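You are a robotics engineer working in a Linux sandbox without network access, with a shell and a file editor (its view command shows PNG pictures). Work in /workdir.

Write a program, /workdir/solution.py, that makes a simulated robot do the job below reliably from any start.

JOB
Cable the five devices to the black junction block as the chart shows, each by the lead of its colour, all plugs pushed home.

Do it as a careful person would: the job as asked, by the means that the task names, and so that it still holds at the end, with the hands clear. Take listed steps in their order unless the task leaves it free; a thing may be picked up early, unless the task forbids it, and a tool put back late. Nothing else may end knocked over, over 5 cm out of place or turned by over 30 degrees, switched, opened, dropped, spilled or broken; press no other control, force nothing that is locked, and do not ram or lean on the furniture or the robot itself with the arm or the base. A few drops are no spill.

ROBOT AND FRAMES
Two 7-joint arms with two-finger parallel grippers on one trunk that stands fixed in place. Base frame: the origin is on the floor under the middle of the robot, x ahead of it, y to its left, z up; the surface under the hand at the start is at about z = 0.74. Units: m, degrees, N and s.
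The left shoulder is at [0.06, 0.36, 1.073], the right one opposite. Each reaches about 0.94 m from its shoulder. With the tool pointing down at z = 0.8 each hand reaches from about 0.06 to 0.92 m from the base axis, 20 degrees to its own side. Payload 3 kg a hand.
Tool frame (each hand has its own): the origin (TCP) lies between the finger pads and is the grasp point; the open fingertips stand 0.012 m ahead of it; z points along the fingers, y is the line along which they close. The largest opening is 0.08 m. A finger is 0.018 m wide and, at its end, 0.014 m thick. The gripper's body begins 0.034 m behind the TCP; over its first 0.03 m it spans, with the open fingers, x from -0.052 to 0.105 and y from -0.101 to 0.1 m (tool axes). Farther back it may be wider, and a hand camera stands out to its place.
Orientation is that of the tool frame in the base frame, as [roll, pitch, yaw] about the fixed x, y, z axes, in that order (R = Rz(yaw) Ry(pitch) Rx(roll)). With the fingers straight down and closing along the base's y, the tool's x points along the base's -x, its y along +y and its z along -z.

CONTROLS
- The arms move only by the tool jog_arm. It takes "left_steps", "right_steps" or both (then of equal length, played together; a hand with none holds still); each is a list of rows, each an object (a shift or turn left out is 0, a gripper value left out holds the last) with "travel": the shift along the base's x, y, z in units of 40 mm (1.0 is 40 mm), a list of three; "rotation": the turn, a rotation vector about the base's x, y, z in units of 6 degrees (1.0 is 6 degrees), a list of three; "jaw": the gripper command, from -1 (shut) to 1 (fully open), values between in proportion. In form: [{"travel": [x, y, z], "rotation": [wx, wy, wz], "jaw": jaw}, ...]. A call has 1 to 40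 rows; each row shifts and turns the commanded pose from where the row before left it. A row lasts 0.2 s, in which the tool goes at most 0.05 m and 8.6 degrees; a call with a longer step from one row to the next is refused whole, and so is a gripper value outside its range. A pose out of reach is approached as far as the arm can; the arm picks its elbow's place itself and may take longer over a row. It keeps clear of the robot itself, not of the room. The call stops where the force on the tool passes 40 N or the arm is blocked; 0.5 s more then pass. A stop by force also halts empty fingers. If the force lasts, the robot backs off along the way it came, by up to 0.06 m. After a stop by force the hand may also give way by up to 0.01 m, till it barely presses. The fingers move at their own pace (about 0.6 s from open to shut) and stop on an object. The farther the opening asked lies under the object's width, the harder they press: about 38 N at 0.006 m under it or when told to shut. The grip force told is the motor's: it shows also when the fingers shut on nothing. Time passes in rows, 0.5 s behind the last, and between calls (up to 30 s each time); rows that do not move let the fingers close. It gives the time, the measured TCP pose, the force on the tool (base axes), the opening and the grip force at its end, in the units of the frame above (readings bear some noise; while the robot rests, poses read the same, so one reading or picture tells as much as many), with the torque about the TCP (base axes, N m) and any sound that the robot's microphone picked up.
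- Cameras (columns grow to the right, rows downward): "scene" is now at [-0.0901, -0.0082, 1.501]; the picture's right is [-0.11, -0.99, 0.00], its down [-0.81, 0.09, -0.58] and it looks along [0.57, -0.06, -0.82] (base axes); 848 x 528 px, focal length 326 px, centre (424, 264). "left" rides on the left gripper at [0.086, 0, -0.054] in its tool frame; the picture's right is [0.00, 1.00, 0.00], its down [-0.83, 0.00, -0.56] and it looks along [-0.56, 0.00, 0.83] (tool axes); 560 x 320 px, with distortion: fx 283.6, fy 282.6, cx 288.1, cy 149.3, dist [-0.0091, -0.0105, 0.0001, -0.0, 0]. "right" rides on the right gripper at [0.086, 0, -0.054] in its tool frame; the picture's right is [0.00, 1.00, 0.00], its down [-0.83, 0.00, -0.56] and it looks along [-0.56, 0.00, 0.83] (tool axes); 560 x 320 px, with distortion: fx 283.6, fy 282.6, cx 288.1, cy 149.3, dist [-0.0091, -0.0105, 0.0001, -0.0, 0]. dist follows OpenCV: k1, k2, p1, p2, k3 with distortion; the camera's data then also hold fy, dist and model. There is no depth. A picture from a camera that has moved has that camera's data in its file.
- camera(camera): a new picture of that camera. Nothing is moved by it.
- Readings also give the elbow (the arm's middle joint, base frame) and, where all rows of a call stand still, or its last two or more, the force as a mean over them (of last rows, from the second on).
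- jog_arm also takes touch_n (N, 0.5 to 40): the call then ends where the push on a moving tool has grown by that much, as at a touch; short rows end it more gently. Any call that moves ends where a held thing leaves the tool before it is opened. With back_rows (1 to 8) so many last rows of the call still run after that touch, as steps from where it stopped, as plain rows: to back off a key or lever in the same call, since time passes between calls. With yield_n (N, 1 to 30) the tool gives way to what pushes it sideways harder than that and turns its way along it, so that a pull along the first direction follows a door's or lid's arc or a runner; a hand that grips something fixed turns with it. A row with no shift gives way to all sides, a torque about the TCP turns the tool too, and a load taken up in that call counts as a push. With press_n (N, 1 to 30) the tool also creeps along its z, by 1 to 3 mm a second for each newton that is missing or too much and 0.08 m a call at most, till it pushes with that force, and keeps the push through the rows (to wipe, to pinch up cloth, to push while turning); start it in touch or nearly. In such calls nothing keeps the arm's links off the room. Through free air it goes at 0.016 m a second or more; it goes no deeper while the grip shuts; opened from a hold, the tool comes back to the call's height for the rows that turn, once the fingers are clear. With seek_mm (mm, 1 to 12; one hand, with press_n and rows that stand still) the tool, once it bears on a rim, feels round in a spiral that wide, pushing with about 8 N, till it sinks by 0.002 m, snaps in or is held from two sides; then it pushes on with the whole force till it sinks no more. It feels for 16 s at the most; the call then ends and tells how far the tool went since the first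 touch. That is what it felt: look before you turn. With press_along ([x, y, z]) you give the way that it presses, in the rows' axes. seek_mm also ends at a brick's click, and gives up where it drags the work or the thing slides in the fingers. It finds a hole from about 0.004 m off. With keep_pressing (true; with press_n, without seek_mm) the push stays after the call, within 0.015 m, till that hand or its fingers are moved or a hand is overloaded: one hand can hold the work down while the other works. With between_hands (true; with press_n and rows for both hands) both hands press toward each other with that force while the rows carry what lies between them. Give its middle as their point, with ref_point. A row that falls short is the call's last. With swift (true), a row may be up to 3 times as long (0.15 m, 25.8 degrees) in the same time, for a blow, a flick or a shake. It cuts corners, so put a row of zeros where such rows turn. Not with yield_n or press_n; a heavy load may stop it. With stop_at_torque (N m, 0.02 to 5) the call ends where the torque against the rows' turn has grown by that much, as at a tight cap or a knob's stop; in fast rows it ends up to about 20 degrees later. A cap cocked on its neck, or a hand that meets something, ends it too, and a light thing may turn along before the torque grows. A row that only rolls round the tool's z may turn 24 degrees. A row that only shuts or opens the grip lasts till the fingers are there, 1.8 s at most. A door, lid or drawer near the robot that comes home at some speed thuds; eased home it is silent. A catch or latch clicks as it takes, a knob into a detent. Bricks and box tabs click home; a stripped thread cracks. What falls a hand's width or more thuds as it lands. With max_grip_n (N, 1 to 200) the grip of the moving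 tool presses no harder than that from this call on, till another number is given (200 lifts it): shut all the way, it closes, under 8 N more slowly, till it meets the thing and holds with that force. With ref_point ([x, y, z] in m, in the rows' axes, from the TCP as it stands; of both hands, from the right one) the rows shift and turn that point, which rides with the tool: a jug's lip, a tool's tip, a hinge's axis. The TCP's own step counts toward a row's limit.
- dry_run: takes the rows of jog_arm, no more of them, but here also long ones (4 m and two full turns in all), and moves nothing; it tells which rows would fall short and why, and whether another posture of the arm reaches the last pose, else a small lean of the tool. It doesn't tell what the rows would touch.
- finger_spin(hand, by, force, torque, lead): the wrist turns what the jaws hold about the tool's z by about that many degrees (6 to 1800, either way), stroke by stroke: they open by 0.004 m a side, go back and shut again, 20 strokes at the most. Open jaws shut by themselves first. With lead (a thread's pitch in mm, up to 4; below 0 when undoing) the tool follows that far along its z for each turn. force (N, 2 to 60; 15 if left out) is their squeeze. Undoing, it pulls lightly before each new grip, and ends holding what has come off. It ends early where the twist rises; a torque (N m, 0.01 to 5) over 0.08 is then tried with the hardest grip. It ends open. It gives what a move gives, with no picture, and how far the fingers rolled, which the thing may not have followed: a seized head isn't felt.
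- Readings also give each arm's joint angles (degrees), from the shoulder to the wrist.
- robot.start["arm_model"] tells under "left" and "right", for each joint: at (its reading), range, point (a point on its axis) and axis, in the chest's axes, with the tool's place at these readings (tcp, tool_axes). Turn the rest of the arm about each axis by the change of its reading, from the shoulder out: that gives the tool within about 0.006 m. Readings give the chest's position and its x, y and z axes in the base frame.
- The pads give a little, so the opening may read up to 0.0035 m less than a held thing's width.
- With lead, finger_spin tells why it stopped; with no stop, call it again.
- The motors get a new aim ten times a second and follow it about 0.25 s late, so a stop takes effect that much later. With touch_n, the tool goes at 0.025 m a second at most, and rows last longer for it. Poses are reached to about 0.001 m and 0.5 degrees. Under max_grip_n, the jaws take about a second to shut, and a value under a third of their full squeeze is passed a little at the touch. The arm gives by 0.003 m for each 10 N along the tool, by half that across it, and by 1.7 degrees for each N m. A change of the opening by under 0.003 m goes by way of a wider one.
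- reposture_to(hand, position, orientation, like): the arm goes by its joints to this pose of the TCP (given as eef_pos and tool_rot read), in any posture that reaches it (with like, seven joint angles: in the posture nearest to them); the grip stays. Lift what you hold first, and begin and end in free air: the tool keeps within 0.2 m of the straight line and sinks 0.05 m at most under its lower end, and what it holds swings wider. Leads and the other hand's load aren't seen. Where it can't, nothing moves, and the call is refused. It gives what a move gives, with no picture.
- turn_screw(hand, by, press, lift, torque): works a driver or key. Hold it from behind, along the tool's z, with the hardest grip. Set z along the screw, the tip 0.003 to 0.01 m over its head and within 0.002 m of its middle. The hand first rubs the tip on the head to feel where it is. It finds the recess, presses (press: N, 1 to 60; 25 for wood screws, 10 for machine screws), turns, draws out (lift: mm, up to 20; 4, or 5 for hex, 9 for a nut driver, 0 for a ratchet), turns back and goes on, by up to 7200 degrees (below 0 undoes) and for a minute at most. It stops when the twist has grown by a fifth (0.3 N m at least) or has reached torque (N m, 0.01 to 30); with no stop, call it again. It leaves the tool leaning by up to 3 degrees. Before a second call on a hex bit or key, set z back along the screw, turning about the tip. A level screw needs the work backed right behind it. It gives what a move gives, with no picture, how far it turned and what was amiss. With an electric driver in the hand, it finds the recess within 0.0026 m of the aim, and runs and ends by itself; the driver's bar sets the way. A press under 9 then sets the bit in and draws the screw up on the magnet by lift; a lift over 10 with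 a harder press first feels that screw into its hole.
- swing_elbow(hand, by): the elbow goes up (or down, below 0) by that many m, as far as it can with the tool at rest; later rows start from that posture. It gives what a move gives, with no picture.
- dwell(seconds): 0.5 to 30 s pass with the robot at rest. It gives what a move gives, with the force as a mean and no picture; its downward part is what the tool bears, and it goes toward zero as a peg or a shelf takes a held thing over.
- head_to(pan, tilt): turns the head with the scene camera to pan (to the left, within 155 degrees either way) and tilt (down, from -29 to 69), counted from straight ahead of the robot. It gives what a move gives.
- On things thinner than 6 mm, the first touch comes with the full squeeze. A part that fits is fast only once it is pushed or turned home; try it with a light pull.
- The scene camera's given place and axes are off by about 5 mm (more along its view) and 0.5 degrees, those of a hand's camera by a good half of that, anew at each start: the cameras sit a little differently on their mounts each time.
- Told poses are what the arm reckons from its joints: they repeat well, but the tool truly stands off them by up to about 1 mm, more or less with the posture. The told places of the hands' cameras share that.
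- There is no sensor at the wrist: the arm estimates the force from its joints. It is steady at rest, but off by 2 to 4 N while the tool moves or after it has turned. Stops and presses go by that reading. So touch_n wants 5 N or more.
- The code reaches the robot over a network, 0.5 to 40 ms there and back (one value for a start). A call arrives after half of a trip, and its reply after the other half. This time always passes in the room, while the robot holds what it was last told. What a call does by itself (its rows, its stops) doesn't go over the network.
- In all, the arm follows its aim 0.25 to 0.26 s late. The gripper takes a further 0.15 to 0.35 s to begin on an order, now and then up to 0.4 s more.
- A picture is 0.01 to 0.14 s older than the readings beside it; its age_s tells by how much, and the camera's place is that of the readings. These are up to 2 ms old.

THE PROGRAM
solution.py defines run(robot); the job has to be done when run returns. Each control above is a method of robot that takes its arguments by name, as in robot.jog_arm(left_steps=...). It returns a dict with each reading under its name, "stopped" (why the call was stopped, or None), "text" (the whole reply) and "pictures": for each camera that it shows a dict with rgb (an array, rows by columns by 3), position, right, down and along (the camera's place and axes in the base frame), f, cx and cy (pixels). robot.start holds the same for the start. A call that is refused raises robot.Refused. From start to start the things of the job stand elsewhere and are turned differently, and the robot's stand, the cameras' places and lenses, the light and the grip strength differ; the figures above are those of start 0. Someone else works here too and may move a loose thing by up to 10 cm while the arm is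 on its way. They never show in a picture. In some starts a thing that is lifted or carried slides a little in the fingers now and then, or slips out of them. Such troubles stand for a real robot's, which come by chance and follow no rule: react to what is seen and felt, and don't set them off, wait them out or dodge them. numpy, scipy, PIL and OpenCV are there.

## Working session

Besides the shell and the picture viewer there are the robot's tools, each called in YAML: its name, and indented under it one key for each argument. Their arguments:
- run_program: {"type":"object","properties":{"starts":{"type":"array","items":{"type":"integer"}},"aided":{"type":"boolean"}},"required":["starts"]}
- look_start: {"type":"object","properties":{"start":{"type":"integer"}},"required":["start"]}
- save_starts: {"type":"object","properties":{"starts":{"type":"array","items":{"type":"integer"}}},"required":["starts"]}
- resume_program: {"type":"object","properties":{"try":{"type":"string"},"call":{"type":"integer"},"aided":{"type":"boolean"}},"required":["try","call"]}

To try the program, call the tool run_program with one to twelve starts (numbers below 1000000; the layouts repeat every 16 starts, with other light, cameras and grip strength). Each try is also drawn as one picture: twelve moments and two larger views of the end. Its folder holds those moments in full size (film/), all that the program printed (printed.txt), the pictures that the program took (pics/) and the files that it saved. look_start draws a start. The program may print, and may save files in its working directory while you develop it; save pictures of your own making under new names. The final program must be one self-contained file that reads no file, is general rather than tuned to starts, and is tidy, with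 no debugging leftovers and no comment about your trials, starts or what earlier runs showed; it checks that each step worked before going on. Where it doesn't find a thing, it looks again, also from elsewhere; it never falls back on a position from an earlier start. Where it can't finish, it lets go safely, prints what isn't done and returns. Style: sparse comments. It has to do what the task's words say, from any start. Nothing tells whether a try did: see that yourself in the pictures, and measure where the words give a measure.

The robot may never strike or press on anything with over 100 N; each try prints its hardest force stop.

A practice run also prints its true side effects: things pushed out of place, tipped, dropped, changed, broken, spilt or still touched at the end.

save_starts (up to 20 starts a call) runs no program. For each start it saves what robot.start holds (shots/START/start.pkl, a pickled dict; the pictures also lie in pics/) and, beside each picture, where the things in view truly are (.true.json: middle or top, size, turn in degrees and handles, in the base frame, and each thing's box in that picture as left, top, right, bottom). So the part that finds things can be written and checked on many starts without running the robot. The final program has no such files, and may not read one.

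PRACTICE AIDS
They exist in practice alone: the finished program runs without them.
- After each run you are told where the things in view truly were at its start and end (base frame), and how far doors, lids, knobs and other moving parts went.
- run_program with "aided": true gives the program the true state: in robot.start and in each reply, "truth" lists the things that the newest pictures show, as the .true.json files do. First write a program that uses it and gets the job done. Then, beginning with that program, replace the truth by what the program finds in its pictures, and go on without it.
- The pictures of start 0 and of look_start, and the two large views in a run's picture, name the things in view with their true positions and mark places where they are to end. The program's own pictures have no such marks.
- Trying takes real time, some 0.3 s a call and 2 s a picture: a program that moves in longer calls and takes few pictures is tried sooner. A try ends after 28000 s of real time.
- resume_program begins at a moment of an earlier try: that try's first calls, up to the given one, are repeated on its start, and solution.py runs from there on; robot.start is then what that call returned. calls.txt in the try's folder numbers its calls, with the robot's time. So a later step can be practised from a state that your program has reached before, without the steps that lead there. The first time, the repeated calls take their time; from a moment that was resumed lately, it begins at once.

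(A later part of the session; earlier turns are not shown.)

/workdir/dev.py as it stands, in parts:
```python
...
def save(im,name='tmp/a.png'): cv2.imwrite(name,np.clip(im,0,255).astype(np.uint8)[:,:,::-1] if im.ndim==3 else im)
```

```bash
cd /workdir && sed -n 1,420p src/d_job.py
```

```text
EASY_JOINTS = (0.0, 0.0, 0.0, 125.0, 0.0, 60.0, 0.0)
OPEN = 0.08
LEAD = 0.545


class Job:
    def __init__(self, robot):
        self.arms = Arms(robot)
        self.mount = {hand: np.zeros(3) for hand in HANDS}
        self.row, self.sockets, self.ends = None, [], {}
        self.benches, self.loose, self.berths = {}, [], {}
        self.scan_shift = 0.0
        self.setbacks = collections.Counter()

    def look(self, hand):
        return correct(self.arms.look(hand), self.mount[hand])

    def clear(self, pos, rot, opening):
        return not collides(pos, rot, opening, self.row, self.sockets)

    def near_hand(self, pos):
        return "left" if self.row.side(pos) > 0 else "right"

    def mate(self, socket):
        return next(s for s in self.ends[socket.colour] if s is not socket)

    @staticmethod
    def parked(hand):
        return np.array([0.42, 0.6 * SIDE[hand], 1.08]), tool_rot(0, 0), OPEN

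    def raised(self, hand, height=0.1):
        pos, rot = self.arms.aim[hand]
        back = np.clip(0.06 - self.row.depth(pos), 0, 0.2 * height)
        return pos + max(TABLE + height - pos[2], 0) * UP - back * self.row.ahead, rot

    def withdraw(self, variant=0):
        """Both hands up to where they overlook the bench, in an easy posture."""
        depth, side, z = ((0.19, 0.3, 1.055), (0.16, 0.2, 1.02), (0.21, 0.42, 1.08))[variant % 3]
        poses = {hand: (self.row.at(depth, side * SIDE[hand], z), tool_rot(0, -15), OPEN) for hand in HANDS}
        self.arms.move({hand: [self.raised(hand), poses[hand]] for hand in HANDS})
        for hand in HANDS:
            if not self.arms.is_at(hand, poses[hand], 0.02) or np.abs(self.arms.joints(hand) - EASY_JOINTS).max() > 90:
                if self.arms.pose(hand)[0][2] < 1.0:
                    self.arms.move({hand: [self.raised(hand, 0.28)]})
                self.arms.reposture(hand, poses[hand], EASY_JOINTS)
        if min(map(self.arms.width, HANDS)) < OPEN - 0.003:
            self.arms.move({hand: [OPEN] for hand in HANDS})

    def scan_row(self):
        views = {hand: [] for hand in HANDS}
        for sides in ((0.32, 0.0), (0.16, -0.16), (0.0, -0.32)):
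            self.arms.move({hand: [(self.rough_row.at(0.065, side + self.scan_shift, TABLE + 0.13), tool_rot(self.rough_row.yaw, 13), OPEN)]
                            for hand, side in zip(HANDS, sides)})
            for hand in HANDS:
                views[hand].append(self.arms.look(hand))
        return views

    def measure_sockets(self):
        views = self.scan_row()
        for hand in HANDS:
            self.mount[hand] = mount_error(views[hand] + [View(self.arms.robot.start["pictures"][hand])])
            for view in views[hand]:
                correct(view, self.mount[hand])
        rows = fit_row(views, self.row)
        sockets = find_sockets(views, rows) if rows else []
        if sorted(s.on_block for s in sockets) != [False] * 5 + [True] * 5:
            return False
        self.row, self.sockets = rows["left"], sockets
        return True

    def learn_chart(self, scene):
        height, width = scene.rgb.shape[:2]
        upper = scene.rgb[:height // 2 + 20, width // 5:-width // 5]
        self.ends = read_chart(cv2.resize(upper, None, fx=1.5, fy=1.5, interpolation=cv2.INTER_CUBIC), self.sockets)
        for hand, depth, side in (("left", 0.13, 0.03), ("right", 0.13, -0.1), ("left", 0.08, 0.15)):
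            if not self.ends:
                self.withdraw()
                self.arms.move({hand: [(self.row.at(depth, side, 1.17), tool_rot(0, 32))], OTHER[hand]: [self.parked(OTHER[hand])]})
                self.ends = read_chart(cv2.rotate(self.look(hand).rgb, cv2.ROTATE_180), self.sockets)
        for colour, pair in (self.ends or {}).items():
            for socket in pair:
                socket.colour = colour
        return bool(self.ends)

    def learn_layout(self):
        for pan, tilt, self.scan_shift in ((0, 48, 0.0), (10, 44, 0.025), (-10, 52, -0.025)):
            self.arms.move({hand: [self.parked(hand)] for hand in HANDS})
            self.arms.note(self.arms.call("head_to", pan=pan, tilt=tilt))
            scene = self.arms.look("scene")
            self.row = self.rough_row = find_block(scene)
            if self.row:
                if self.measure_sockets() and self.learn_chart(scene):
                    return True
                self.withdraw()
        return False

    def is_loose(self, plug):
        return not any(s.home and s.colour == plug.colour and self.row.depth(plug.pos) < 0.025
                       and abs(self.row.side(plug.pos) - s.side) < 0.04 and abs(plug.way @ self.row.left) < 0.6 for s in self.sockets)

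    def survey(self, variant):
        """Finds the loose plugs. Returns the colours of which it sees more than there should be."""
        self.withdraw(variant)
        self.benches = {hand: Bench(self.look(hand), self.row, (0, 0.31), sides) for hand, sides in zip(HANDS, ((-0.09, 0.63), (-0.68, 0.09)))}
        found = [p for p in distinct([p for bench in self.benches.values() for p in bench.plugs()]) if self.is_loose(p)]
        self.loose, surplus = [], []
        for colour, pair in self.ends.items():
            same = [p for p in found if p.colour == colour and p.score > 0.55]
            wanted = sum(not s.home for s in pair)
            self.loose += same[:wanted]
            if any(p.score > 0.68 for p in same[wanted:]):
                surplus.append(colour)
        return surplus

    def twin(self, plug):
        return next((p for p in self.loose if p.colour == plug.colour and p is not plug), None)

    def socket_for(self, plug):
        free = sorted((s for s in self.ends[plug.colour] if not s.home), key=lambda s: s.side)
        leftward = plug.pos - self.twin(plug).pos if self.twin(plug) else plug.way
        return free[-1] if leftward @ self.row.left > 0 else free[0]

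    def obstacles(self, plug, bench):
        """Where other leads lie on the bench, and how far each place is from them."""
        around = Surroundings(bench, plug, [p for p in self.loose if np.linalg.norm(p.pos - plug.pos) > 0.012])
        taken = (around.height > 0) & (cv2.dilate(bench.shares[plug.colour], disc(5)) < 0.3)
        return taken, cv2.distanceTransform((~taken & bench.seen).astype(np.uint8), cv2.DIST_L2, 3) / 1000

    def berth(self, plug, socket):
        """Where to draw a device end so that the lead's other end comes to lie before the block; None if it would catch.

        Leads that are folded back over each other instead tend to hook together and end up taut.
        """
        way = np.sign(socket.side)
        side = way * min(way * self.mate(socket).side + LEAD, 0.58)
        if socket.on_block or any(s.home for s in self.sockets) or way * (side - self.row.side(plug.pos)) < 0.09 + 0.13 * self.setbacks[socket, "drag"]:
            return None
        opposed = [colour for colour, (device, _) in self.ends.items() if device.side * way < 0]
        if any(bench.touch(plug.colour, colour) for bench in self.benches.values() for colour in opposed):
            return None
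        bench, depths = self.benches[self.near_hand(socket.pos)], np.arange(0.115, 0.25, 0.01)
        spots = np.array([self.row.at(depth, side, TABLE + RADIUS) for depth in depths])
        lack = np.maximum(0.04 - bench.read(self.obstacles(plug, bench)[1], spots), 0)
        return Plug(plug.colour, spots[np.argmin(np.abs(depths - self.row.depth(plug.pos)) + 3 * lack)], self.row.yaw + 90 * way)

    def order_cost(self, plug, socket):
        """Leads are drawn aside first. Then each gets one end plugged in, the nearest first, and at last the loops are closed."""
        depth, mate, twin = self.row.depth(plug.pos), self.mate(socket), self.twin(plug)
        if self.berths.get(socket):
            return -3 - 6 * depth
        if depth < 0.055:
            return 4 * depth - 0.6
        low, high = sorted((socket.side, mate.side if mate.home else socket.side))
        if mate.home:
            cost = 4 + max(abs(low), abs(high))
        else:
            block, device = (plug, twin or plug) if socket.on_block else (twin or plug, plug)
            # Folding a long way back pushes the free end ahead, which near the edge could send it over.
            risky = self.row.depth(device.pos) > 0.2 and np.linalg.norm(device.pos - self.ends[plug.colour][1].pos) < LEAD - 0.13
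            cost = 5 * (self.row.depth(block.pos) + self.row.depth(device.pos)) + (0.5 if socket.on_block != risky else 3.5)
        for other in self.loose:
            if other.colour != plug.colour and low - 0.06 < self.row.side(other.pos) < high + 0.06:
                cost += np.interp(self.row.depth(other.pos), (0.12, 0.2, 0.26) if mate.home else (0.08, 0.13, 0.17), (3, 2, 0))
        return cost

    def options(self, plug, socket, bench, others):
        """The best grasp of each sort, cheapest first."""
        around = Surroundings(bench, plug, [p for p in others if p is not plug])
        best = {}
        for grasp in sorted((*side_grasps(plug, around), *end_grasps(plug, around)), key=lambda g: g.cost):
            grasp.cost += 0.8 * self.setbacks[socket, grasp.kind]
            if not (grasp.final and self.berths.get(socket)) and self.clear(*grasp.pose(), grasp.opening):
                best.setdefault((grasp.kind, round(grasp.lean / 22), round(wrap(grasp.yaw - plug.yaw) / 100)), grasp)
        return sorted(best.values(), key=lambda g: g.cost)

    def hover(self, plug, grasp):
        poses = [(plug.pos + 0.112 * UP - back * heading(grasp.yaw), tool_rot(grasp.yaw, lean), OPEN)
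                 for back, lean in ((0.0, min(grasp.lean, 4)), (0.03, 8), (0.05, 14), (0.07, 20))]
        return next((pose for pose in poses if self.clear(*pose)), poses[-1])

    def seat(self, hand, socket, reach, rise, lean):
        """The hand's pose when a plug is home whose tip lies `reach` ahead of the TCP and `rise` under it."""
        return socket.place[hand] - (reach - NOSE_IN) * self.row.ahead + rise * UP, tool_rot(self.row.yaw, lean)

    def carry_path(self, hand, plug, grasp, socket):
        offset = grasp.pos - plug.pos
        pos, rot = self.seat(hand, socket, TIP - offset @ plug.way, offset[2], grasp.lean)
        path = [grasp.pose(0.045)]
        if abs(grasp.yaw) > 120:
            path.append((path[0][0], tool_rot(np.sign(grasp.yaw) * 90, grasp.lean)))
        return path + [(pos - back * self.row.ahead + up * UP, rot) for back, up in ((0.075, 0.032), (0.035, 0.008), (0.019, 0), (0, 0))]

    def free_spot(self, plug, socket):
        """A place nearby where the plug would lie clear of the other leads, and that few of them bar."""
        bench = self.benches[self.near_hand(plug.pos)]
        taken, room = self.obstacles(plug, bench)
        spots = bench.points[::6, ::6]
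        shift, depth, side = spots - plug.pos, self.row.depth(spots), self.row.side(spots)
        barred = cv2.blur(taken.astype(np.float32), (7, 7))
        crossed = np.mean([bench.read(barred, plug.pos + part * shift) for part in np.linspace(0.1, 1, 20)], 0)
        base = (4 + 40 * crossed) * np.linalg.norm(shift, axis=2) + 4 * np.maximum(-shift @ plug.way, 0)
        base += 100 * np.maximum(0.13 - depth, 0) + 10 * np.maximum(depth - 0.2, 0) + 20 * np.maximum(0.37 - spots[..., 0], 0)
        base += 50 * np.maximum(np.abs(side) - 0.52, 0)
        if self.mate(socket).home:
            base += 100 * np.maximum(np.hypot(depth - 0.03, side - self.mate(socket).side) - 0.45, 0)
        best = np.inf, None
        for turn in (0, -20, 20, -40, 40):
            way = heading(plug.yaw + turn)
            lack = np.max([need - bench.read(room, spots + along * way) for along, need in ((-0.03, 0.012), (-0.003, 0.034), (0.025, 0.016))], 0)
            cost = base + 40 * np.maximum(lack, 0) + 100 * np.maximum(lack - 0.015, 0) + abs(turn) / 100 + 3 * max(-way @ self.row.ahead, 0)
            if cost.min() < best[0]:
                best = cost.min(), Plug(plug.colour, spots[np.unravel_index(cost.argmin(), cost.shape)], plug.yaw + turn)
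        return best[1]

    def shift_path(self, plug, grasp, spot):
        turn = Rotation.from_euler("z", spot.yaw - plug.yaw, degrees=True).as_matrix()
        pos, rot = spot.pos + turn @ (grasp.pos - plug.pos), turn @ grasp.rot
        if not self.clear(pos, rot, grasp.opening):
            rot = grasp.rot
        away = 0.012 * self.row.ahead * (self.row.depth(plug.pos) < 0.06)
        return [(grasp.pos + 0.022 * UP - away, grasp.rot), (pos + 0.022 * UP, rot), (pos + 0.01 * UP, rot), (pos, rot)]

    def onward_path(self, hand, plug, grasp, socket):
        if grasp.final:
            return self.carry_path(hand, plug, grasp, socket)
        return self.shift_path(plug, grasp, self.berths.get(socket) or self.free_spot(plug, socket))

    def reaches(self, hand, path):
        return self.arms.can_follow({hand: path, OTHER[hand]: [self.parked(OTHER[hand])]})

    def choose(self):
        """The next plug to take, with its socket, a hand that reaches and its grasp. No grasp stands for a tug at its cable."""
        choices = []
        self.berths = {self.socket_for(plug): self.berth(plug, self.socket_for(plug)) for plug in self.loose}
        for plug in self.loose:
            socket = self.socket_for(plug)
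            order = self.order_cost(plug, socket)
            for grasp, hand in itertools.product(self.options(plug, socket, self.benches[self.near_hand(plug.pos)], self.loose), HANDS):
                across = max(-SIDE[hand] * ((plug.pos + socket.pos)[1] / 2 if grasp.final else plug.pos[1]), 0)
                if across < 0.45 and grasp.cost < 7:
                    choices.append((order + 0.3 * grasp.cost + 0.4 * max(grasp.cost - 2.2, 0) + 2 * across, hand, plug, socket, grasp))
            failed = sum(self.setbacks[socket, kind] for kind in Grasp.WIDTHS)
            choices.append((order + 1.7 + self.setbacks[socket, "tug"] - 0.25 * min(failed, 4), None, plug, socket, None))
        for _, hand, plug, socket, grasp in sorted(choices, key=lambda c: c[0]):
            if not grasp or self.reaches(hand, [self.hover(plug, grasp), grasp.pose()] + self.onward_path(hand, plug, grasp, socket)):
                return hand, plug, socket, grasp
        return None

    def close_look(self, hand, plug, socket, planned):
        """Finds the plug again from just above it, and settles the grasp."""
        self.arms.move({hand: [self.hover(plug, planned)], OTHER[hand]: [self.parked(OTHER[hand])]})
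        if not self.arms.is_at(hand, self.hover(plug, planned), 0.02):
            return None
        depth, side = self.row.depth(plug.pos), self.row.side(plug.pos)
        bench = Bench(self.look(hand), self.row, (depth - 0.08, depth + 0.08), (side - 0.08, side + 0.08))
        seen = [p for p in distinct(bench.plugs() + [bench.fit(plug.colour, plug.pos)]) if self.is_loose(p)]
        same = [p for p in seen if p.colour == plug.colour and np.linalg.norm(p.pos - plug.pos) < 0.025 and p.way @ plug.way > 0.9]
        if not same:
            return None
        for grasp in self.options(same[0], socket, bench, [p for p in seen if p.score > 0.6]):
            if abs(wrap(grasp.yaw - planned.yaw)) < 45 and grasp.cost < planned.cost + 2.5:
                if self.reaches(hand, [grasp.pose(0.06), grasp.pose()] + self.onward_path(hand, same[0], grasp, socket)):
                    return same[0], grasp
        return None

    def take(self, hand, grasp):
        """Comes down, shuts the fingers and checks the width. Lets go again if it is wrong."""
        move = self.arms.move
        for _ in range(2):
            if move({hand: [(*grasp.pose(0.06), grasp.opening), grasp.pose(0.02)] if self.arms.width(hand) > grasp.opening + 0.004 else [grasp.pose(0.02)]}):
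                break
        else:
            return False
        self.lower(hand, grasp.pose())
        if not self.arms.is_at(hand, grasp.pose(), 0.0065):
            return False
        for _ in range(2):
            grasp.pos = self.arms.pose(hand)[0]
            any(move({hand: [0.0]}, max_grip_n=12 if grasp.kind == "ends" else 200) for _ in range(3))
            grasp.width = self.arms.width(hand)
            if grasp.holds(grasp.width):
                return True
            move({hand: [grasp.opening]})
            if grasp.kind != "ends":
                break
            self.lower(hand, grasp.pose(0.0015 if grasp.width > 0.04 else -0.0025))
        return False

    def lower(self, hand, pose):
        for touch in (6, 9):
            self.arms.move({hand: [pose]}, step=0.008, touch_n=touch)
            if self.arms.is_at(hand, pose, 0.003):
                break

    def put_down(self, hand, grasp, path):
        """True if the lead was still held when it came down."""
        holding = lambda: self.arms.width(hand) > 0.7 * Grasp.WIDTHS[grasp.kind][0]
        if not self.arms.move({hand: path[:-1]}, step=0.03) and holding() and "left the tool" in str(self.arms.now["stopped"]):
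            self.arms.move({hand: [0.0] + path[-3:-1]}, step=0.03)
        held = holding()
        if held:
            pos, rot = self.arms.aim[hand]
            self.lower(hand, (np.append(pos[:2], path[-1][0][2]), rot))
        self.arms.move({hand: [grasp.opening]})
        return held

    def push_home(self, hand, seat):
        """Pushes the held plug in, feeling for the hole if need be. True once its catch has snapped."""
        pos, rot = seat
        ahead, sounds = self.row.ahead, self.arms.sounds
        snaps = sounds["snap"]
        home = lambda: sounds["snap"] > snaps and (pos - self.arms.pose(hand)[0]) @ ahead < 0.007
        self.arms.move({hand: [(pos + 0.008 * ahead, rot)]}, step=0.003, touch_n=20)
        for spiral in (6, 10):
            if home() or self.arms.width(hand) < 0.009:
                break
            pops = sounds["pop"]
            self.arms.move({hand: [(pos - 0.015 * ahead, rot)]}, step=0.01)
            snaps, sounds["pop"] = sounds["snap"], pops
            self.arms.note(self.arms.call("jog_arm", **{hand + "_steps": [{}] * 5}, press_n=18, seek_mm=spiral, press_along=list(ahead)))
        return home()

    def finish(self, hand, plug, grasp, socket, seat):
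        """Pushes the plug home and lets go; if that fails, lays it down for another grasp."""
        socket.home = seat is not None and self.push_home(hand, seat)
        socket.doubtful = False
        if socket.home:
            self.arms.move({hand: [0.03]})
        elif self.arms.width(hand) > 0.009:
            pos, rot = self.arms.aim[hand]
            depth = self.row.depth(pos)
            out = [(pos - max(back - depth, 0) * self.row.ahead + up * UP, rot) for back, up in ((0.05, 0), (0.11, max(TABLE + 0.08 - pos[2], 0)))]
            self.put_down(hand, grasp, out + self.shift_path(plug, grasp, self.free_spot(plug, socket))[1:])
        return socket.home

    def attempt(self, hand, plug, socket, grasp):
        if grasp is None:
            return self.tug(socket)
        closer = self.close_look(hand, plug, socket, grasp)
        plug, grasp = closer or (plug, grasp)
        if not closer or not self.take(hand, grasp):
            self.setbacks[socket, grasp.kind] += 1
            self.setbacks[socket, "side"] += grasp.final and grasp.width is not None
            return
        path = self.onward_path(hand, plug, grasp, socket)
        if grasp.final:
            carried = self.arms.move({hand: path[:-1]}) and grasp.holds(self.arms.width(hand))
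            self.setbacks[socket, "final"] += 0.4 * (not self.finish(hand, plug, grasp, socket, path[-1] if carried else None))
        elif self.put_down(hand, grasp, path):
            self.setbacks[socket, "drag"] += bool(self.berths.get(socket))
            self.forgive(socket)
            self.setbacks[socket, grasp.kind] += 0.3
        else:
            self.setbacks[socket, grasp.kind] += 0.7

    def forgive(self, socket):
        """Grasps that failed deserve another try once the plug lies elsewhere."""
        for kind in Grasp.WIDTHS:
            self.setbacks[socket, kind] *= 0.6

    def tug(self, socket):
        """Draws a lead out by its cable when its plug can't be seen or taken."""
        mate = self.mate(socket)
        self.setbacks[socket, "tug"] += 0.7
        plug = next((p for p in self.loose if p.colour == socket.colour and self.socket_for(p) is socket), None)
        spots = [spot for hand, bench in self.benches.items() for spot in bench.cable(socket.colour) if self.near_hand(spot.pos) == hand]
        spots = [s for s in spots if not (mate.home and np.linalg.norm(s.pos - mate.pos) < 0.16)]
        if not spots:
            return
        outward = lambda spot: np.linalg.norm(spot.pos - mate.pos) if mate.home else np.sign(socket.side - mate.side) * self.row.side(spot.pos)
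        end = (plug or max(spots, key=outward)).pos
        choices = []
        for spot in sorted(spots, key=lambda s: np.linalg.norm(s.pos - end))[:14]:
            around = Surroundings(self.benches[self.near_hand(spot.pos)], spot, self.loose)
            inward = spot.way * np.sign(spot.way @ (spot.pos - end) + 1e-6)
            shift = 0.04 * inward - np.clip(0.17 - self.row.depth(end), -0.11, 0.11) * self.row.ahead
            shift -= np.clip(self.row.depth(spot.pos + shift) - 0.27, 0, None) * -self.row.ahead
            tried = self.setbacks[socket, tuple(np.round(spot.pos / 0.03))]
            for grasp, hand in itertools.product(cable_grasps(spot, around), HANDS):
                across = max(-SIDE[hand] * spot.pos[1], 0)
                if self.clear(*grasp.pose(), grasp.opening) and across < 0.4:
                    choices.append((grasp.cost + 8 * np.linalg.norm(spot.pos - end) + 3 * across + tried, hand, spot, grasp, shift))
        for _, hand, spot, grasp, shift in sorted(choices, key=lambda c: c[0])[:60]:
            path = [grasp.pose(0.015)] + [(grasp.pos + shift + up * UP, grasp.rot) for up in (0.015, 0.008, 0.002)]
            if self.clear(*path[-1], grasp.opening) and self.reaches(hand, [grasp.pose(0.1), grasp.pose()] + path):
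                self.setbacks[socket, tuple(np.round(spot.pos / 0.03))] += 1
                self.arms.move({hand: [grasp.pose(0.1)], OTHER[hand]: [self.parked(OTHER[hand])]})
                if self.take(hand, grasp) and self.put_down(hand, grasp, path):
                    self.forgive(socket)
                return

    def retest(self, socket):
        """Takes a plug that may have come loose and pushes it in anew; marks its socket as open if it is gone."""
        hand = self.near_hand(socket.pos)
        pos, rot = self.seat(hand, socket, TIP + 0.004, 0.006, 20)
        grasp = Grasp("final", pos, self.row.yaw, 20, 0.03, 0)
        self.arms.move({hand: [self.raised(hand), (pos + 0.09 * UP - 0.04 * self.row.ahead, rot)], OTHER[hand]: [self.raised(OTHER[hand]), self.parked(OTHER[hand])]})
        if self.take(hand, grasp):
            lying = Plug(socket.colour, self.row.at(0.13, socket.side, TABLE + RADIUS), self.row.yaw)
            grasp.pos = lying.pos + 0.008 * UP - 0.004 * self.row.ahead
            self.finish(hand, lying, grasp, socket, (pos, rot))
        else:
            self.setbacks[socket, "retest"] += 1
            gone = grasp.width is not None and grasp.width < 0.009
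            socket.home, socket.doubtful = not gone, not gone and self.setbacks[socket, "retest"] < 3

    def check_row(self):
        """Casts doubt on every socket that looks empty from close by."""
        views = [correct(view, self.mount[hand]) for hand, own in self.scan_row().items() for view in own]
        for socket in self.sockets:
            socket.doubtful |= socket.home and socket.looks_empty(views)

    def work(self):
        sounds = self.arms.sounds
        stuck = 0
        for _ in range(90):
            surplus = self.survey(stuck)
            if sounds.pop("pop", 0):
```

```bash
cd /workdir && sed -n 420,470p src/d_job.py; cat src/b_plugs.py; cat devtail.py build.sh
```

```text
            if sounds.pop("pop", 0):
                for socket in self.sockets:
                    socket.doubtful = socket.home
            waiting = [s for s in self.sockets if not s.home]
            if not waiting and not any(s.doubtful for s in self.sockets):
                self.check_row()
                if not any(s.doubtful for s in self.sockets):
                    break
            doubtful = [s for s in self.sockets if s.doubtful and (s.colour in surplus or not waiting)]
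            for socket in doubtful:
                self.retest(socket)
                self.withdraw()
            choice = None if doubtful else self.choose()
            stuck = 0 if choice or doubtful else stuck + 1
            if choice:
                self.attempt(*choice)
            elif stuck > 8:
                break
            elif stuck > 1:
                self.tug(waiting[stuck % len(waiting)])
        self.withdraw()

    def let_go(self):
        for hand in HANDS:
            pos, rot = self.arms.aim[hand]
            if 0.001 < self.arms.width(hand) < 0.05:
                self.lower(hand, (np.append(pos[:2], TABLE + 0.025), rot))
                self.arms.move({hand: [self.arms.width(hand) + 0.016, (pos + 0.1 * UP, rot)]})


def run(robot):
    job = Job(robot)
    try:
        if job.learn_layout():
            job.work()
    except robot.Refused as refusal:
        print("A move was refused:", refusal)
        job.let_go()
    if not job.ends:
        print("Not done: the sockets or the chart could not be made out, so no lead is plugged in.")
    for colour, pair in (job.ends or {}).items():
        for socket in pair:
            if not socket.home or socket.doubtful:
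                print(f"Not done: the {colour} lead's {'block' if socket.on_block else 'device'} end.")


TINTS = {"orange": (24, 0.76), "yellow": (46, 0.78), "green": (136, 0.56), "purple": (276, 0.5)}
COLOURS = (*TINTS, "black")
RADIUS = 0.0075
BENCH_DEPTH = 0.305
EDGE = 0.25


def colour_shares(relative):
    """How much each pixel, given relative to a neutral ground, is of each lead's colour."""
    hue, saturation, value = cv2.split(cv2.cvtColor(relative.astype(np.float32), cv2.COLOR_RGB2HSV))
    lit = np.clip((value - 0.35) / 0.2, 0, 1)
    off = {name: np.abs(wrap(hue - tint[0])) for name, tint in TINTS.items()}
    nearest = np.minimum(np.min(list(off.values()), 0), 35)
    shares = {name: lit * (off[name] == nearest) * np.clip(2.5 * saturation / tint[1] - 1, 0, 1) for name, tint in TINTS.items()}
    shares["black"] = np.clip((0.85 - value) / 0.3, 0, 1) * (1 - lit * np.clip(saturation / 0.2 - 1, 0, 1))
    return shares


class Plug:
    """A loose plug: the middle of its coloured body, and the way its tip points."""

    def __init__(self, colour, pos, yaw, score=1.0):
        self.colour, self.pos, self.yaw, self.score = colour, pos, yaw, score
        self.way, self.left = heading(yaw), heading(yaw + 90)


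def on_skin(along, across):
    """Points in mm along and across a plug, with how far its skin bulges toward the viewer there."""
    radius = np.select([along < -22, along < -13, along < 24], [2.5, 4.0, 7.5], 4.8)
    return np.column_stack([along, across, np.sqrt(np.maximum(radius ** 2 - across ** 2, 0))]) / 1000


def plug_pattern():
    """Sample points on and around a plug, and their weights on its own colour and on black."""
    along, across = (a.ravel() for a in np.mgrid[-26.25:42:1.5, -11.25:12:1.5])
    wide = np.abs(across)

    def part(start, end, inner, outer):
        inside = (along > start) & (along < end) & (wide >= inner) & (wide < outer)
        return inside / inside.sum()

    own = (part(-13, 13, 0, 7.5) - 0.5 * part(-13, 13, 7.5, 12) - 0.5 * part(13, 22, 0, 4.5)
           + 0.4 * part(-27, -13, 0, 3) - 0.35 * part(-27, -13, 4.5, 9))
    black = 0.6 * part(24, 34, 0, 4.5) - 0.25 * part(26, 34, 6, 10.5) - 0.2 * part(35, 42, 0, 4.5)
    used = (own != 0) | (black != 0)
    return on_skin(along[used], across[used]), own[used] / 2, black[used] / 2


def plug_edges():
    """Pairs of points astride the edges of a black plug: those on the dark side, and those on the light side."""
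    lengthwise = [(a, s * r, 0, s) for s in (1, -1) for r, span in ((7.5, range(-11, 12, 2)), (4.8, (28, 30, 32)), (2.7, (-28, -25))) for a in span]
    crosswise = [(a, c, way, 0) for a, way, span in ((13, 1, range(-5, 6)), (24, -1, range(-3, 4)), (34, 1, (-2, 0, 2)), (-13, -1, (-6, 6))) for c in span]
    edges = np.array(lengthwise + crosswise, float)
    steps = np.pad(edges[:, 2:], ((0, 0), (0, 1))) * 0.0014
    return on_skin(*edges[:, :2].T) - steps, on_skin(*edges[:, :2].T) + steps


class Bench:
    """The bench seen from above in one picture, a pixel to the millimetre."""

    def __init__(self, view, row, depths, sides):
        self.view, self.row = view, row
        self.origin = row.at(depths[0], sides[0], TABLE + RADIUS)
        self.points = grid(self.origin, -row.ahead, row.left, *(np.arange(0, b - a, 0.001) for a, b in (depths, sides)))
        self.rgb, seen = view.sample(self.points)
        depth = row.depth(self.points)
        self.seen = seen & (depth > 0.003) & (depth < BENCH_DEPTH)
        usual = np.median(self.rgb[self.seen], 0) if self.seen.any() else np.full(3, 128)
        ground = cv2.medianBlur(np.where(self.seen[..., None], self.rgb, usual).astype(np.uint8), 51)
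        self.shares = {name: (share * self.seen).astype(np.float32) for name, share in colour_shares(self.rgb / (ground + 1.0)).items()}
        self.light = np.log(self.rgb.mean(2) + 10)

    def pixel(self, points):
        offset = (points - self.origin) * 1000
        return np.stack([offset @ self.row.left, -offset @ self.row.ahead], -1).astype(np.float32)

    def read(self, image, points):
        uv = self.pixel(points)
        return cv2.remap(image, uv.reshape(-1, uv.shape[-2], 2), None, cv2.INTER_LINEAR).reshape(uv.shape[:-1])

    def likeness(self, colour, places, yaws):
        """How much the picture looks like a plug, for each place and heading."""
        sight = unit(places.mean(0) - self.view.pos)
        ways = np.array([heading(yaw) for yaw in yaws])
        across = np.cross(ways, sight) / np.linalg.norm(np.cross(ways, sight), axis=1, keepdims=True)
        frames = np.stack([ways, across, np.cross(ways, across)], 1)
        frames -= frames[..., 2:] * sight / sight[2]
        read = lambda image, shape: self.read(image, places[:, None, None] + shape @ frames)
        shape, own, black = plug_pattern()
        score = read(self.shares[colour], shape) @ own + read(self.shares["black"], shape) @ black
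        if colour != "black":
            return score
        # Its gloss and its shadow blur the black plug's patch, but not its edges.
        dark, light = (read(self.light, side) for side in plug_edges())
        return 0.4 * score + 0.6 * np.clip((light - dark) / EDGE, -1, 1).mean(-1)

    def fit(self, colour, pos):
        yaw = 0.0
        for turns, shifts in ((np.arange(0, 360, 10), np.arange(-10, 11, 2)), (np.arange(-9, 10, 3), np.arange(-3, 4, 1)),
                              (np.arange(-2, 3, 1), np.arange(-1, 1.1, 0.5))):
            places = pos + np.array([(x, y, 0) for x in shifts for y in shifts]) / 1000
            score = self.likeness(colour, places, yaw + turns)
            i, j = np.unravel_index(score.argmax(), score.shape)
            pos, yaw = places[i], yaw + turns[j]
        return Plug(colour, pos, wrap(yaw), score.max())

    def plugs(self, colours=COLOURS):
        found = []
        for colour in colours:
            solid = cv2.filter2D(cv2.morphologyEx(self.shares[colour], cv2.MORPH_CLOSE, disc(5)), -1, disc(13) / disc(13).sum())
            solid = cv2.GaussianBlur(solid, (0, 0), 3)
            peaks = np.argwhere((solid == cv2.dilate(solid, disc(15))) & (solid > 0.5))
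            found += [self.fit(colour, self.points[i, j]) for i, j in sorted(peaks, key=lambda p: -solid[tuple(p)])[:5]]
        return distinct(found)

    def touch(self, *colours):
        cores = [(self.shares[colour] > (0.9 if colour == "black" else 0.6)).astype(np.uint8) for colour in colours]
        return np.all([cv2.dilate(cv2.erode(core, disc(3)), disc(9)) for core in cores], 0).sum() > 80

    def cable(self, colour):
        """Points along a lead's cable, as plugs that point along it."""
        mask = (self.shares[colour] > 0.6).astype(np.uint8)
        thick = cv2.distanceTransform(mask, cv2.DIST_L2, 3)
        down, right = np.gradient(cv2.GaussianBlur(mask.astype(np.float32), (0, 0), 1.5))
        normal = np.arctan2(*(cv2.GaussianBlur(part, (0, 0), 5) for part in (2 * down * right, right ** 2 - down ** 2))) / 2
        kept = []
        for i, j in np.argwhere((thick > 1.5) & (thick < 4.5) & (thick == cv2.dilate(thick, disc(7)))):
            sight = self.points[i, j] - self.view.pos
            pos = self.view.pos + sight * (TABLE + 0.0025 - self.view.pos[2]) / sight[2]
            if all(np.linalg.norm(pos - k.pos) > 0.015 for k in kept):
                kept.append(Plug(colour, pos, wrap(self.row.yaw + np.degrees(normal[i, j]))))
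        return kept


def distinct(plugs):
    kept = []
    for plug in sorted(plugs, key=lambda p: -p.score):
        if plug.score > 0.45 and all(np.linalg.norm(plug.pos - k.pos) > (0.05 if k.colour == plug.colour else 0.012) for k in kept):
            kept.append(plug)
    return kept


import pickle as _pk, time as _time
np.set_printoptions(precision=3, suppress=True, linewidth=200)
_LOG = []
def _log(*a):
    with open('log.txt', 'a') as f: print(*a, file=f)
def _d(j, p): return 'd%.3f u%.3f' % (j.row.depth(p), j.row.side(p))
_N = [0]
def _wrap(cls, name, after):
    f = getattr(cls, name)
    def g(self, *a, **k):
        r = f(self, *a, **k); after(self, r, *a, **k); return r
    setattr(cls, name, g)
def _look(self, v, cam):
    _N[0] += 1; _pk.dump(vars(v), open('v%03d.pkl' % _N[0], 'wb'))
_wrap(Arms, 'look', _look)
def _move(self, ok, paths, *a, **k):
    if not ok and not (k.get('touch_n') == 20 or (len(paths) == 2 and not self.now['stopped'])):
        _log('    move', list(paths), k, 'ok' if ok else 'SHORT', self.now.get('heard'), str(self.now['stopped'])[:110], [(self.pose(h)[0], self.joints(h).round()) for h in paths] if not k else '')
_wrap(Arms, 'move', _move)
_wrap(Arms, 'reposture', lambda s, r, h, *a: _log('    reposture', h, r, s.joints(h).round(), s.now['time_s']))
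_wrap(Arms, 'can_follow', lambda s, r, paths: r or _log('    cannot follow', list(paths)[0], list(paths.values())[0][1][0], round(yaw_of(-list(paths.values())[0][1][1][:, 0]))))
def _sv(j, r, v):
    _log('T%.0f survey v%d' % (j.arms.now['time_s'], _N[0]), ' '.join('%s(%.0f,%.0f,%.0f|%.2f)' % (p.colour[:2], 1000 * j.row.depth(p.pos), 1000 * j.row.side(p.pos), p.yaw, p.score) for p in j.loose))
    _pk.dump((vars(j.row), j.mount, [vars(s) for s in j.sockets]), open('state%03d.pkl' % _N[0], 'wb'))
_wrap(Job, 'survey', _sv)
_wrap(Job, 'choose', lambda j, r: _log('  choose', r and (r[0], r[1].colour, _d(j, r[1].pos), 'to %.3f' % r[2].side, r[3] and (r[3].kind, round(r[3].yaw), r[3].lean, round(float(r[3].cost), 2)))))
_wrap(Job, 'close_look', lambda j, r, h, p, *a: _log('  close v%d' % _N[0], r and ('off', ((r[0].pos - p.pos) * 1000).round(1), round(float(r[0].score), 2), r[1].kind, r[1].lean, 'z%.4f' % r[1].pos[2], round(float(r[1].cost), 2))))
_wrap(Job, 'take', lambda j, r, h, g: _log('  take', r, 'w', g.width, 'z%.4f' % j.arms.pose(h)[0][2]))
_wrap(Job, 'put_down', lambda j, r, h, g, path: _log('  put', r, _d(j, j.arms.pose(h)[0]), 'z%.4f' % j.arms.pose(h)[0][2]))
_wrap(Job, 'push_home', lambda j, r, h, seat: _log('  push', r, ((j.arms.pose(h)[0] - seat[0]) * 1000).round(1), 'w', j.arms.width(h), j.arms.now.get('heard'), str(j.arms.now['stopped'])[:70], j.arms.joints(h).round()))
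_wrap(Job, 'learn_layout', lambda j, r: _log('layout', r, j.row and j.row.centre, {h: (m * 1000).round(1) for h, m in j.mount.items()}, j.arms.now['time_s']))
_wrap(Job, 'tug', lambda j, r, s: _log('  tugged', s.colour, '%.3f' % s.side))
_wrap(Job, 'retest', lambda j, r, s: _log('  retested', s.colour, '%.3f' % s.side, s.home, s.doubtful))
_wrap(Job, 'check_row', lambda j, r: _log('  check_row v%d' % _N[0], [s.colour for s in j.sockets if s.doubtful]))
_wrap(Job, 'work', lambda j, r: print('time', j.arms.now['time_s'], 'home', sum(s.home for s in j.sockets), 'cpu', round(_time.process_time())))
_wrap(Arms, 'call', lambda s, r, name, **k: r.get('heard') not in (None, 'snap', []) and _log('    HEARD', r.get('heard'), name))

_PH = Job.push_home
def _push(self, hand, seat):
    steps = []; note = self.arms.note
    def spy(reply, goals=None):
        r = note(reply, goals)
        steps.append('      ~ %s F%s w%.4f %s %s' % (((self.arms.pose(hand)[0] - seat[0]) * 1000).round(1), np.round(reply[hand + '_wrist_force']), self.arms.width(hand), reply.get('heard'), str(reply['stopped'])[28:150]))
        return r
    self.arms.note = spy
    start = ((self.arms.pose(hand)[0] - seat[0]) * 1000).round(1)
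    r = _PH(self, hand, seat)
    del self.arms.note
    if len(steps) > 1 and not getattr(self, '_re', 0): _log('      from', start, '\n' + '\n'.join(steps))
    return r
Job.push_home = _push
_RT = Job.retest
def _rt(self, s):
    self._re = 1; _RT(self, s); self._re = 0
Job.retest = _rt
_wrap(Arms, 'call', lambda s, r, name, **k: 'passed its limit' in str(r.get('stopped')) and _log('    FORCE', name, {a: b for a, b in k.items() if 'steps' not in a}, r['stopped'][:60], r['time_s']))
#!/bin/bash
cd /workdir
cat src/*.py > solution.py
if [ "$1" != final ]; then cat devtail.py >> solution.py; fi
python -m py_compile solution.py && wc -l solution.py
```

```bash
cd /workdir && cat > tmp/an20.py <<'E'
import json,glob,collections,sys
rows=collections.defaultdict(list)
for f in sorted(glob.glob('runs/%s_start*/res.json'%sys.argv[1])):
    for i,r in enumerate(json.load(open(f))):
        rows[tuple(r['t'])].append((f.split('/')[1][9:],i+1,r))
for t in sorted(rows):
    s=[]
    ok=0
    for st,i,r in rows[t]:
        good=r.get('w2',0)>0.02
        ok+=good
        s.append('%s:%02d %2.0f/%2.0f dz%.0f%s'%(st,i,1000*r['w1'],1000*r.get('w2',0),r['dz'],(' '+str(r['moved'])) if 'moved' in r else ''))
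    print(t,ok,'/',len(rows[t]))
    print('    ',' | '.join(s))
E
python3 tmp/an20.py 020
```

```text
('S', 12, 1, 7) 8 / 8
     0:18 46/46 dz0 | 0:35 46/46 dz-0 | 13:01 46/46 dz1 | 13:26 46/46 dz-0 | 23:12 46/46 dz1 | 23:27 46/46 dz2 | 7:12 46/46 dz-0 | 7:26 55/55 dz-0
('S', 12, 1, 14) 6 / 7
     0:07 46/46 dz0 | 0:30 46/46 dz0 | 13:12 38/ 0 dz0 | 23:01 46/46 dz-0 | 23:32 46/46 dz0 | 7:03 46/46 dz-0 | 7:23 46/46 dz-0
('S', 12, 3.5, 7) 8 / 8
     0:05 46/46 dz0 | 0:32 46/46 dz-0 | 13:10 46/46 dz0 | 13:29 46/46 dz0 | 23:10 46/46 dz0 | 23:22 46/46 dz0 | 7:08 45/46 dz0 | 7:28 45/45 dz1
('S', 12, 3.5, 14) 7 / 8
     0:17 46/46 dz-0 | 0:28 46/46 dz-0 | 13:06 46/46 dz0 | 13:21 46/46 dz0 | 23:17 46/46 dz0 | 23:23 46/46 dz-0 | 7:09 38/ 7 dz0 | 7:35 46/46 dz0
('S', 20, 1, 7) 7 / 7
     0:11 46/46 dz0 | 0:29 46/46 dz-0 | 13:05 55/47 dz0 | 23:06 46/46 dz-1 | 23:35 45/45 dz0 | 7:05 45/45 dz-0 | 7:34 55/55 dz-0
('S', 20, 1, 14) 8 / 8
     0:01 46/46 dz0 | 0:21 46/46 dz-0 | 13:02 47/46 dz-0 | 13:27 46/46 dz0 | 23:04 46/46 dz0 | 23:34 46/46 dz0 | 7:07 46/46 dz-1 | 7:33 46/46 dz-0
('S', 20, 3.5, 7) 8 / 8
     0:04 46/46 dz-0 | 0:36 45/45 dz-0 | 13:13 46/46 dz-0 | 13:24 45/45 dz0 | 23:14 45/45 dz0 | 23:36 45/45 dz-0 | 7:10 45/45 dz-0 | 7:19 46/46 dz-0
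('S', 20, 3.5, 14) 8 / 8
     0:16 46/46 dz0 | 0:31 46/46 dz0 | 13:09 46/46 dz-0 | 13:20 46/46 dz-0 | 23:08 46/46 dz0 | 23:24 46/46 dz0 | 7:13 46/46 dz-0 | 7:30 46/46 dz-0
('S', 26, 1, 7) 7 / 7
     0:06 46/46 dz0 | 0:25 45/45 dz0 | 13:03 46/46 dz0 | 23:09 46/46 dz0 | 23:31 45/45 dz-0 | 7:17 45/45 dz-0 | 7:31 55/55 dz0
('S', 26, 1, 14) 7 / 7
     0:09 46/46 dz0 | 0:27 46/46 dz-0 | 13:07 45/45 dz-0 | 23:13 46/46 dz-0 | 23:28 46/46 dz0 | 7:06 46/46 dz-0 | 7:25 46/46 dz0
('S', 26, 3.5, 7) 7 / 7
     0:03 46/46 dz0 | 0:34 46/46 dz0 | 13:14 46/46 dz0 | 23:16 45/45 dz-0 | 23:21 45/45 dz-0 | 7:15 45/45 dz-0 | 7:32 46/46 dz0
('S', 26, 3.5, 14) 7 / 8
     0:15 46/46 dz0 | 0:33 46/46 dz-0 | 13:11 46/46 dz0 | 13:19  0/ 0 dz6 [8.5, -13.8, 1] | 23:03 46/46 dz-0 | 23:30 46/46 dz0 | 7:02 46/46 dz0 | 7:29 46/46 dz-0
('T', 26, 3.8, 5) 8 / 8
     0:14 45/45 dz-0 | 0:19 45/45 dz0 | 13:17 45/45 dz-0 | 13:23 46/46 dz-0 | 23:11 46/46 dz0 | 23:25 45/45 dz0 | 7:11 46/46 dz1 | 7:36 45/45 dz-0
('T', 26, 3.8, 9) 6 / 7
     0:10 46/46 dz2 | 0:22 46/46 dz2 | 13:18 46/46 dz2 | 23:02 46/46 dz1 | 23:33 44/29 dz1 | 7:16 45/46 dz2 | 7:27 33/12 dz2
('T', 26, 4.8, 5) 8 / 8
     0:08 45/45 dz-0 | 0:23 45/45 dz-0 | 13:16 45/45 dz0 | 13:22 46/46 dz-1 | 23:15 46/46 dz-0 | 23:20 45/45 dz0 | 7:14 45/45 dz-0 | 7:20 45/45 dz-0
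('T', 26, 4.8, 9) 6 / 8
     0:12 46/46 dz1 | 0:24 44/33 dz1 | 13:15 46/46 dz1 | 13:28 38/ 0 dz1 | 23:05 45/45 dz0 | 23:26 45/33 dz0 | 7:01 34/ 0 dz1 | 7:24 46/46 dz1
('T', 26, 5.8, 5) 7 / 8
     0:13 45/45 dz-0 | 0:26 45/37 dz0 | 13:04 45/37 dz0 | 13:30 45/37 dz-0 | 23:07  0/ 0 dz-0 [8.5, -13.8, 1] | 23:19 40/20 dz-0 | 7:18 45/45 dz-0 | 7:22 45/45 dz0
('T', 26, 5.8, 9) 5 / 8
     0:02 46/46 dz-0 | 0:20 34/ 0 dz-0 | 13:08 46/46 dz0 | 13:25 44/36 dz-0 | 23:18 34/ 0 dz-0 | 23:29 21/ 0 dz-0 [11.0, -6.0, 2] | 7:04 44/36 dz-0 | 7:21 46/46 dz-0
```

```bash
cd /workdir && python3 - <<'E'
from PIL import Image
ims=[Image.open('runs/020_start%s/p%02d.jpg'%(s,n)) for s,n in ((0,4),(0,16),(0,3),(13,19),(7,34),(0,14))]
W=Image.new('RGB',(560*3,320*2))
for i,m in enumerate(ims): W.paste(m,(560*(i%3),320*(i//3)))
W.save('tmp/a.png')
E
cat tmp/plan.py; cat src/b_row.py | head -50
```

```text
exec(open('mont.py').read().split("if __name__")[0])
for f in ('src/c_arms.py','src/d_job.py'): exec(open(f).read())
def job(run,n):
    j=Job.__new__(Job); j.row,j.mount,j.sockets=state(run,n); j.setbacks=collections.Counter(); j.berths={}
    j.ends={c:sorted((s for s in j.sockets if s.colour==c),key=lambda s:s.on_block) for c in COLOURS}
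    vs={'left':view(run,n-1,'left'),'right':view(run,n,'right')}
    j.withdraw=lambda v=0:None; j.look=lambda h:vs[h]; j.reaches=lambda *a:True
    j.survey(0); return j
if __name__=='__main__':
  runs={0:'015_start0',1:'016_start1',2:'013_start2',3:'015_start3',4:'016_start4',5:'013_start5',6:'016_start6',7:'015_start7',8:'016_start8',9:'013_start9',10:'016_start10',11:'016_start11',13:'013_start13'}
  for k,r in runs.items():
    n=sorted(int(f[-7:-4]) for f in glob.glob(f'runs/{r}/state*.pkl'))[0]
    j=job(r,n); t=time.time(); c=j.choose()
    print(k,len(j.loose),[(s.colour[:2],round(j.row.depth(b.pos),3),round(j.row.side(b.pos),2)) for s,b in j.berths.items() if b],'->',c[1].colour,round(c[2].side,2),c[3] and c[3].kind,'%.1fs'%(time.time()-t))


PITCH = 0.046


class Row:
    """The upright plane of the devices' faces; `ahead` points into it."""

    def __init__(self, centre, yaw):
        self.centre = np.array([centre[0], centre[1], 0.0])
        self.yaw = yaw
        self.ahead, self.left = heading(yaw), heading(yaw + 90)

    def at(self, depth, side, z):
        return self.centre - depth * self.ahead + side * self.left + z * UP

    def depth(self, points):
        return (self.centre - points) @ self.ahead

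    def side(self, points):
        return (points - self.centre) @ self.left


def find_block(view):
    """The row, roughly, from the five white labels of the junction block."""
    best, row = 0.6, None
    rows, cols = np.arange(0.35, 0.9, PITCH / 16), np.arange(-0.5, 0.5, PITCH / 16)
    for yaw in np.arange(-15, 15.1, 1.5):
        points = grid((TABLE + 0.066) * UP, heading(yaw), heading(yaw + 90), rows, cols)
        light = np.log(view.sample(points)[0].mean(2) + 20)
        label, gap = box_mean(light, -2, 2, -3, 3), box_mean(light, -2, 2, -2, 2)
        label = label - np.maximum(np.roll(gap, -8, 1), np.roll(gap, 8, 1))
        five = [np.roll(label, 16 * k, 1) for k in range(-2, 3)]
        score = np.mean(five, 0) + np.min(five, 0)
        if score.max() > best:
            best, row = score.max(), Row(points[np.unravel_index(score.argmax(), score.shape)], yaw)
    return row


def find_rings(view, row):
    """Points of the row's plane that the picture is round about."""
    px = 0.0005
    points = grid(row.at(0, row.side(view.pos), TABLE), UP, row.left, np.arange(0.008, 0.076, px), np.arange(-0.19, 0.19, px))
    rgb, seen = view.sample(points)
    tone = np.sqrt(rgb)
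    radius = np.hypot(*np.mgrid[-24:25, -24:25])
    bands = [np.maximum(1 - np.abs(radius - r) / 2, 0) for r in range(8, 24, 2)]
    whole = sum(bands)
    mean = cv2.filter2D(tone, -1, whole / whole.sum())
    spread = (cv2.filter2D(tone ** 2, -1, whole / whole.sum()) - mean ** 2).sum(2)
```

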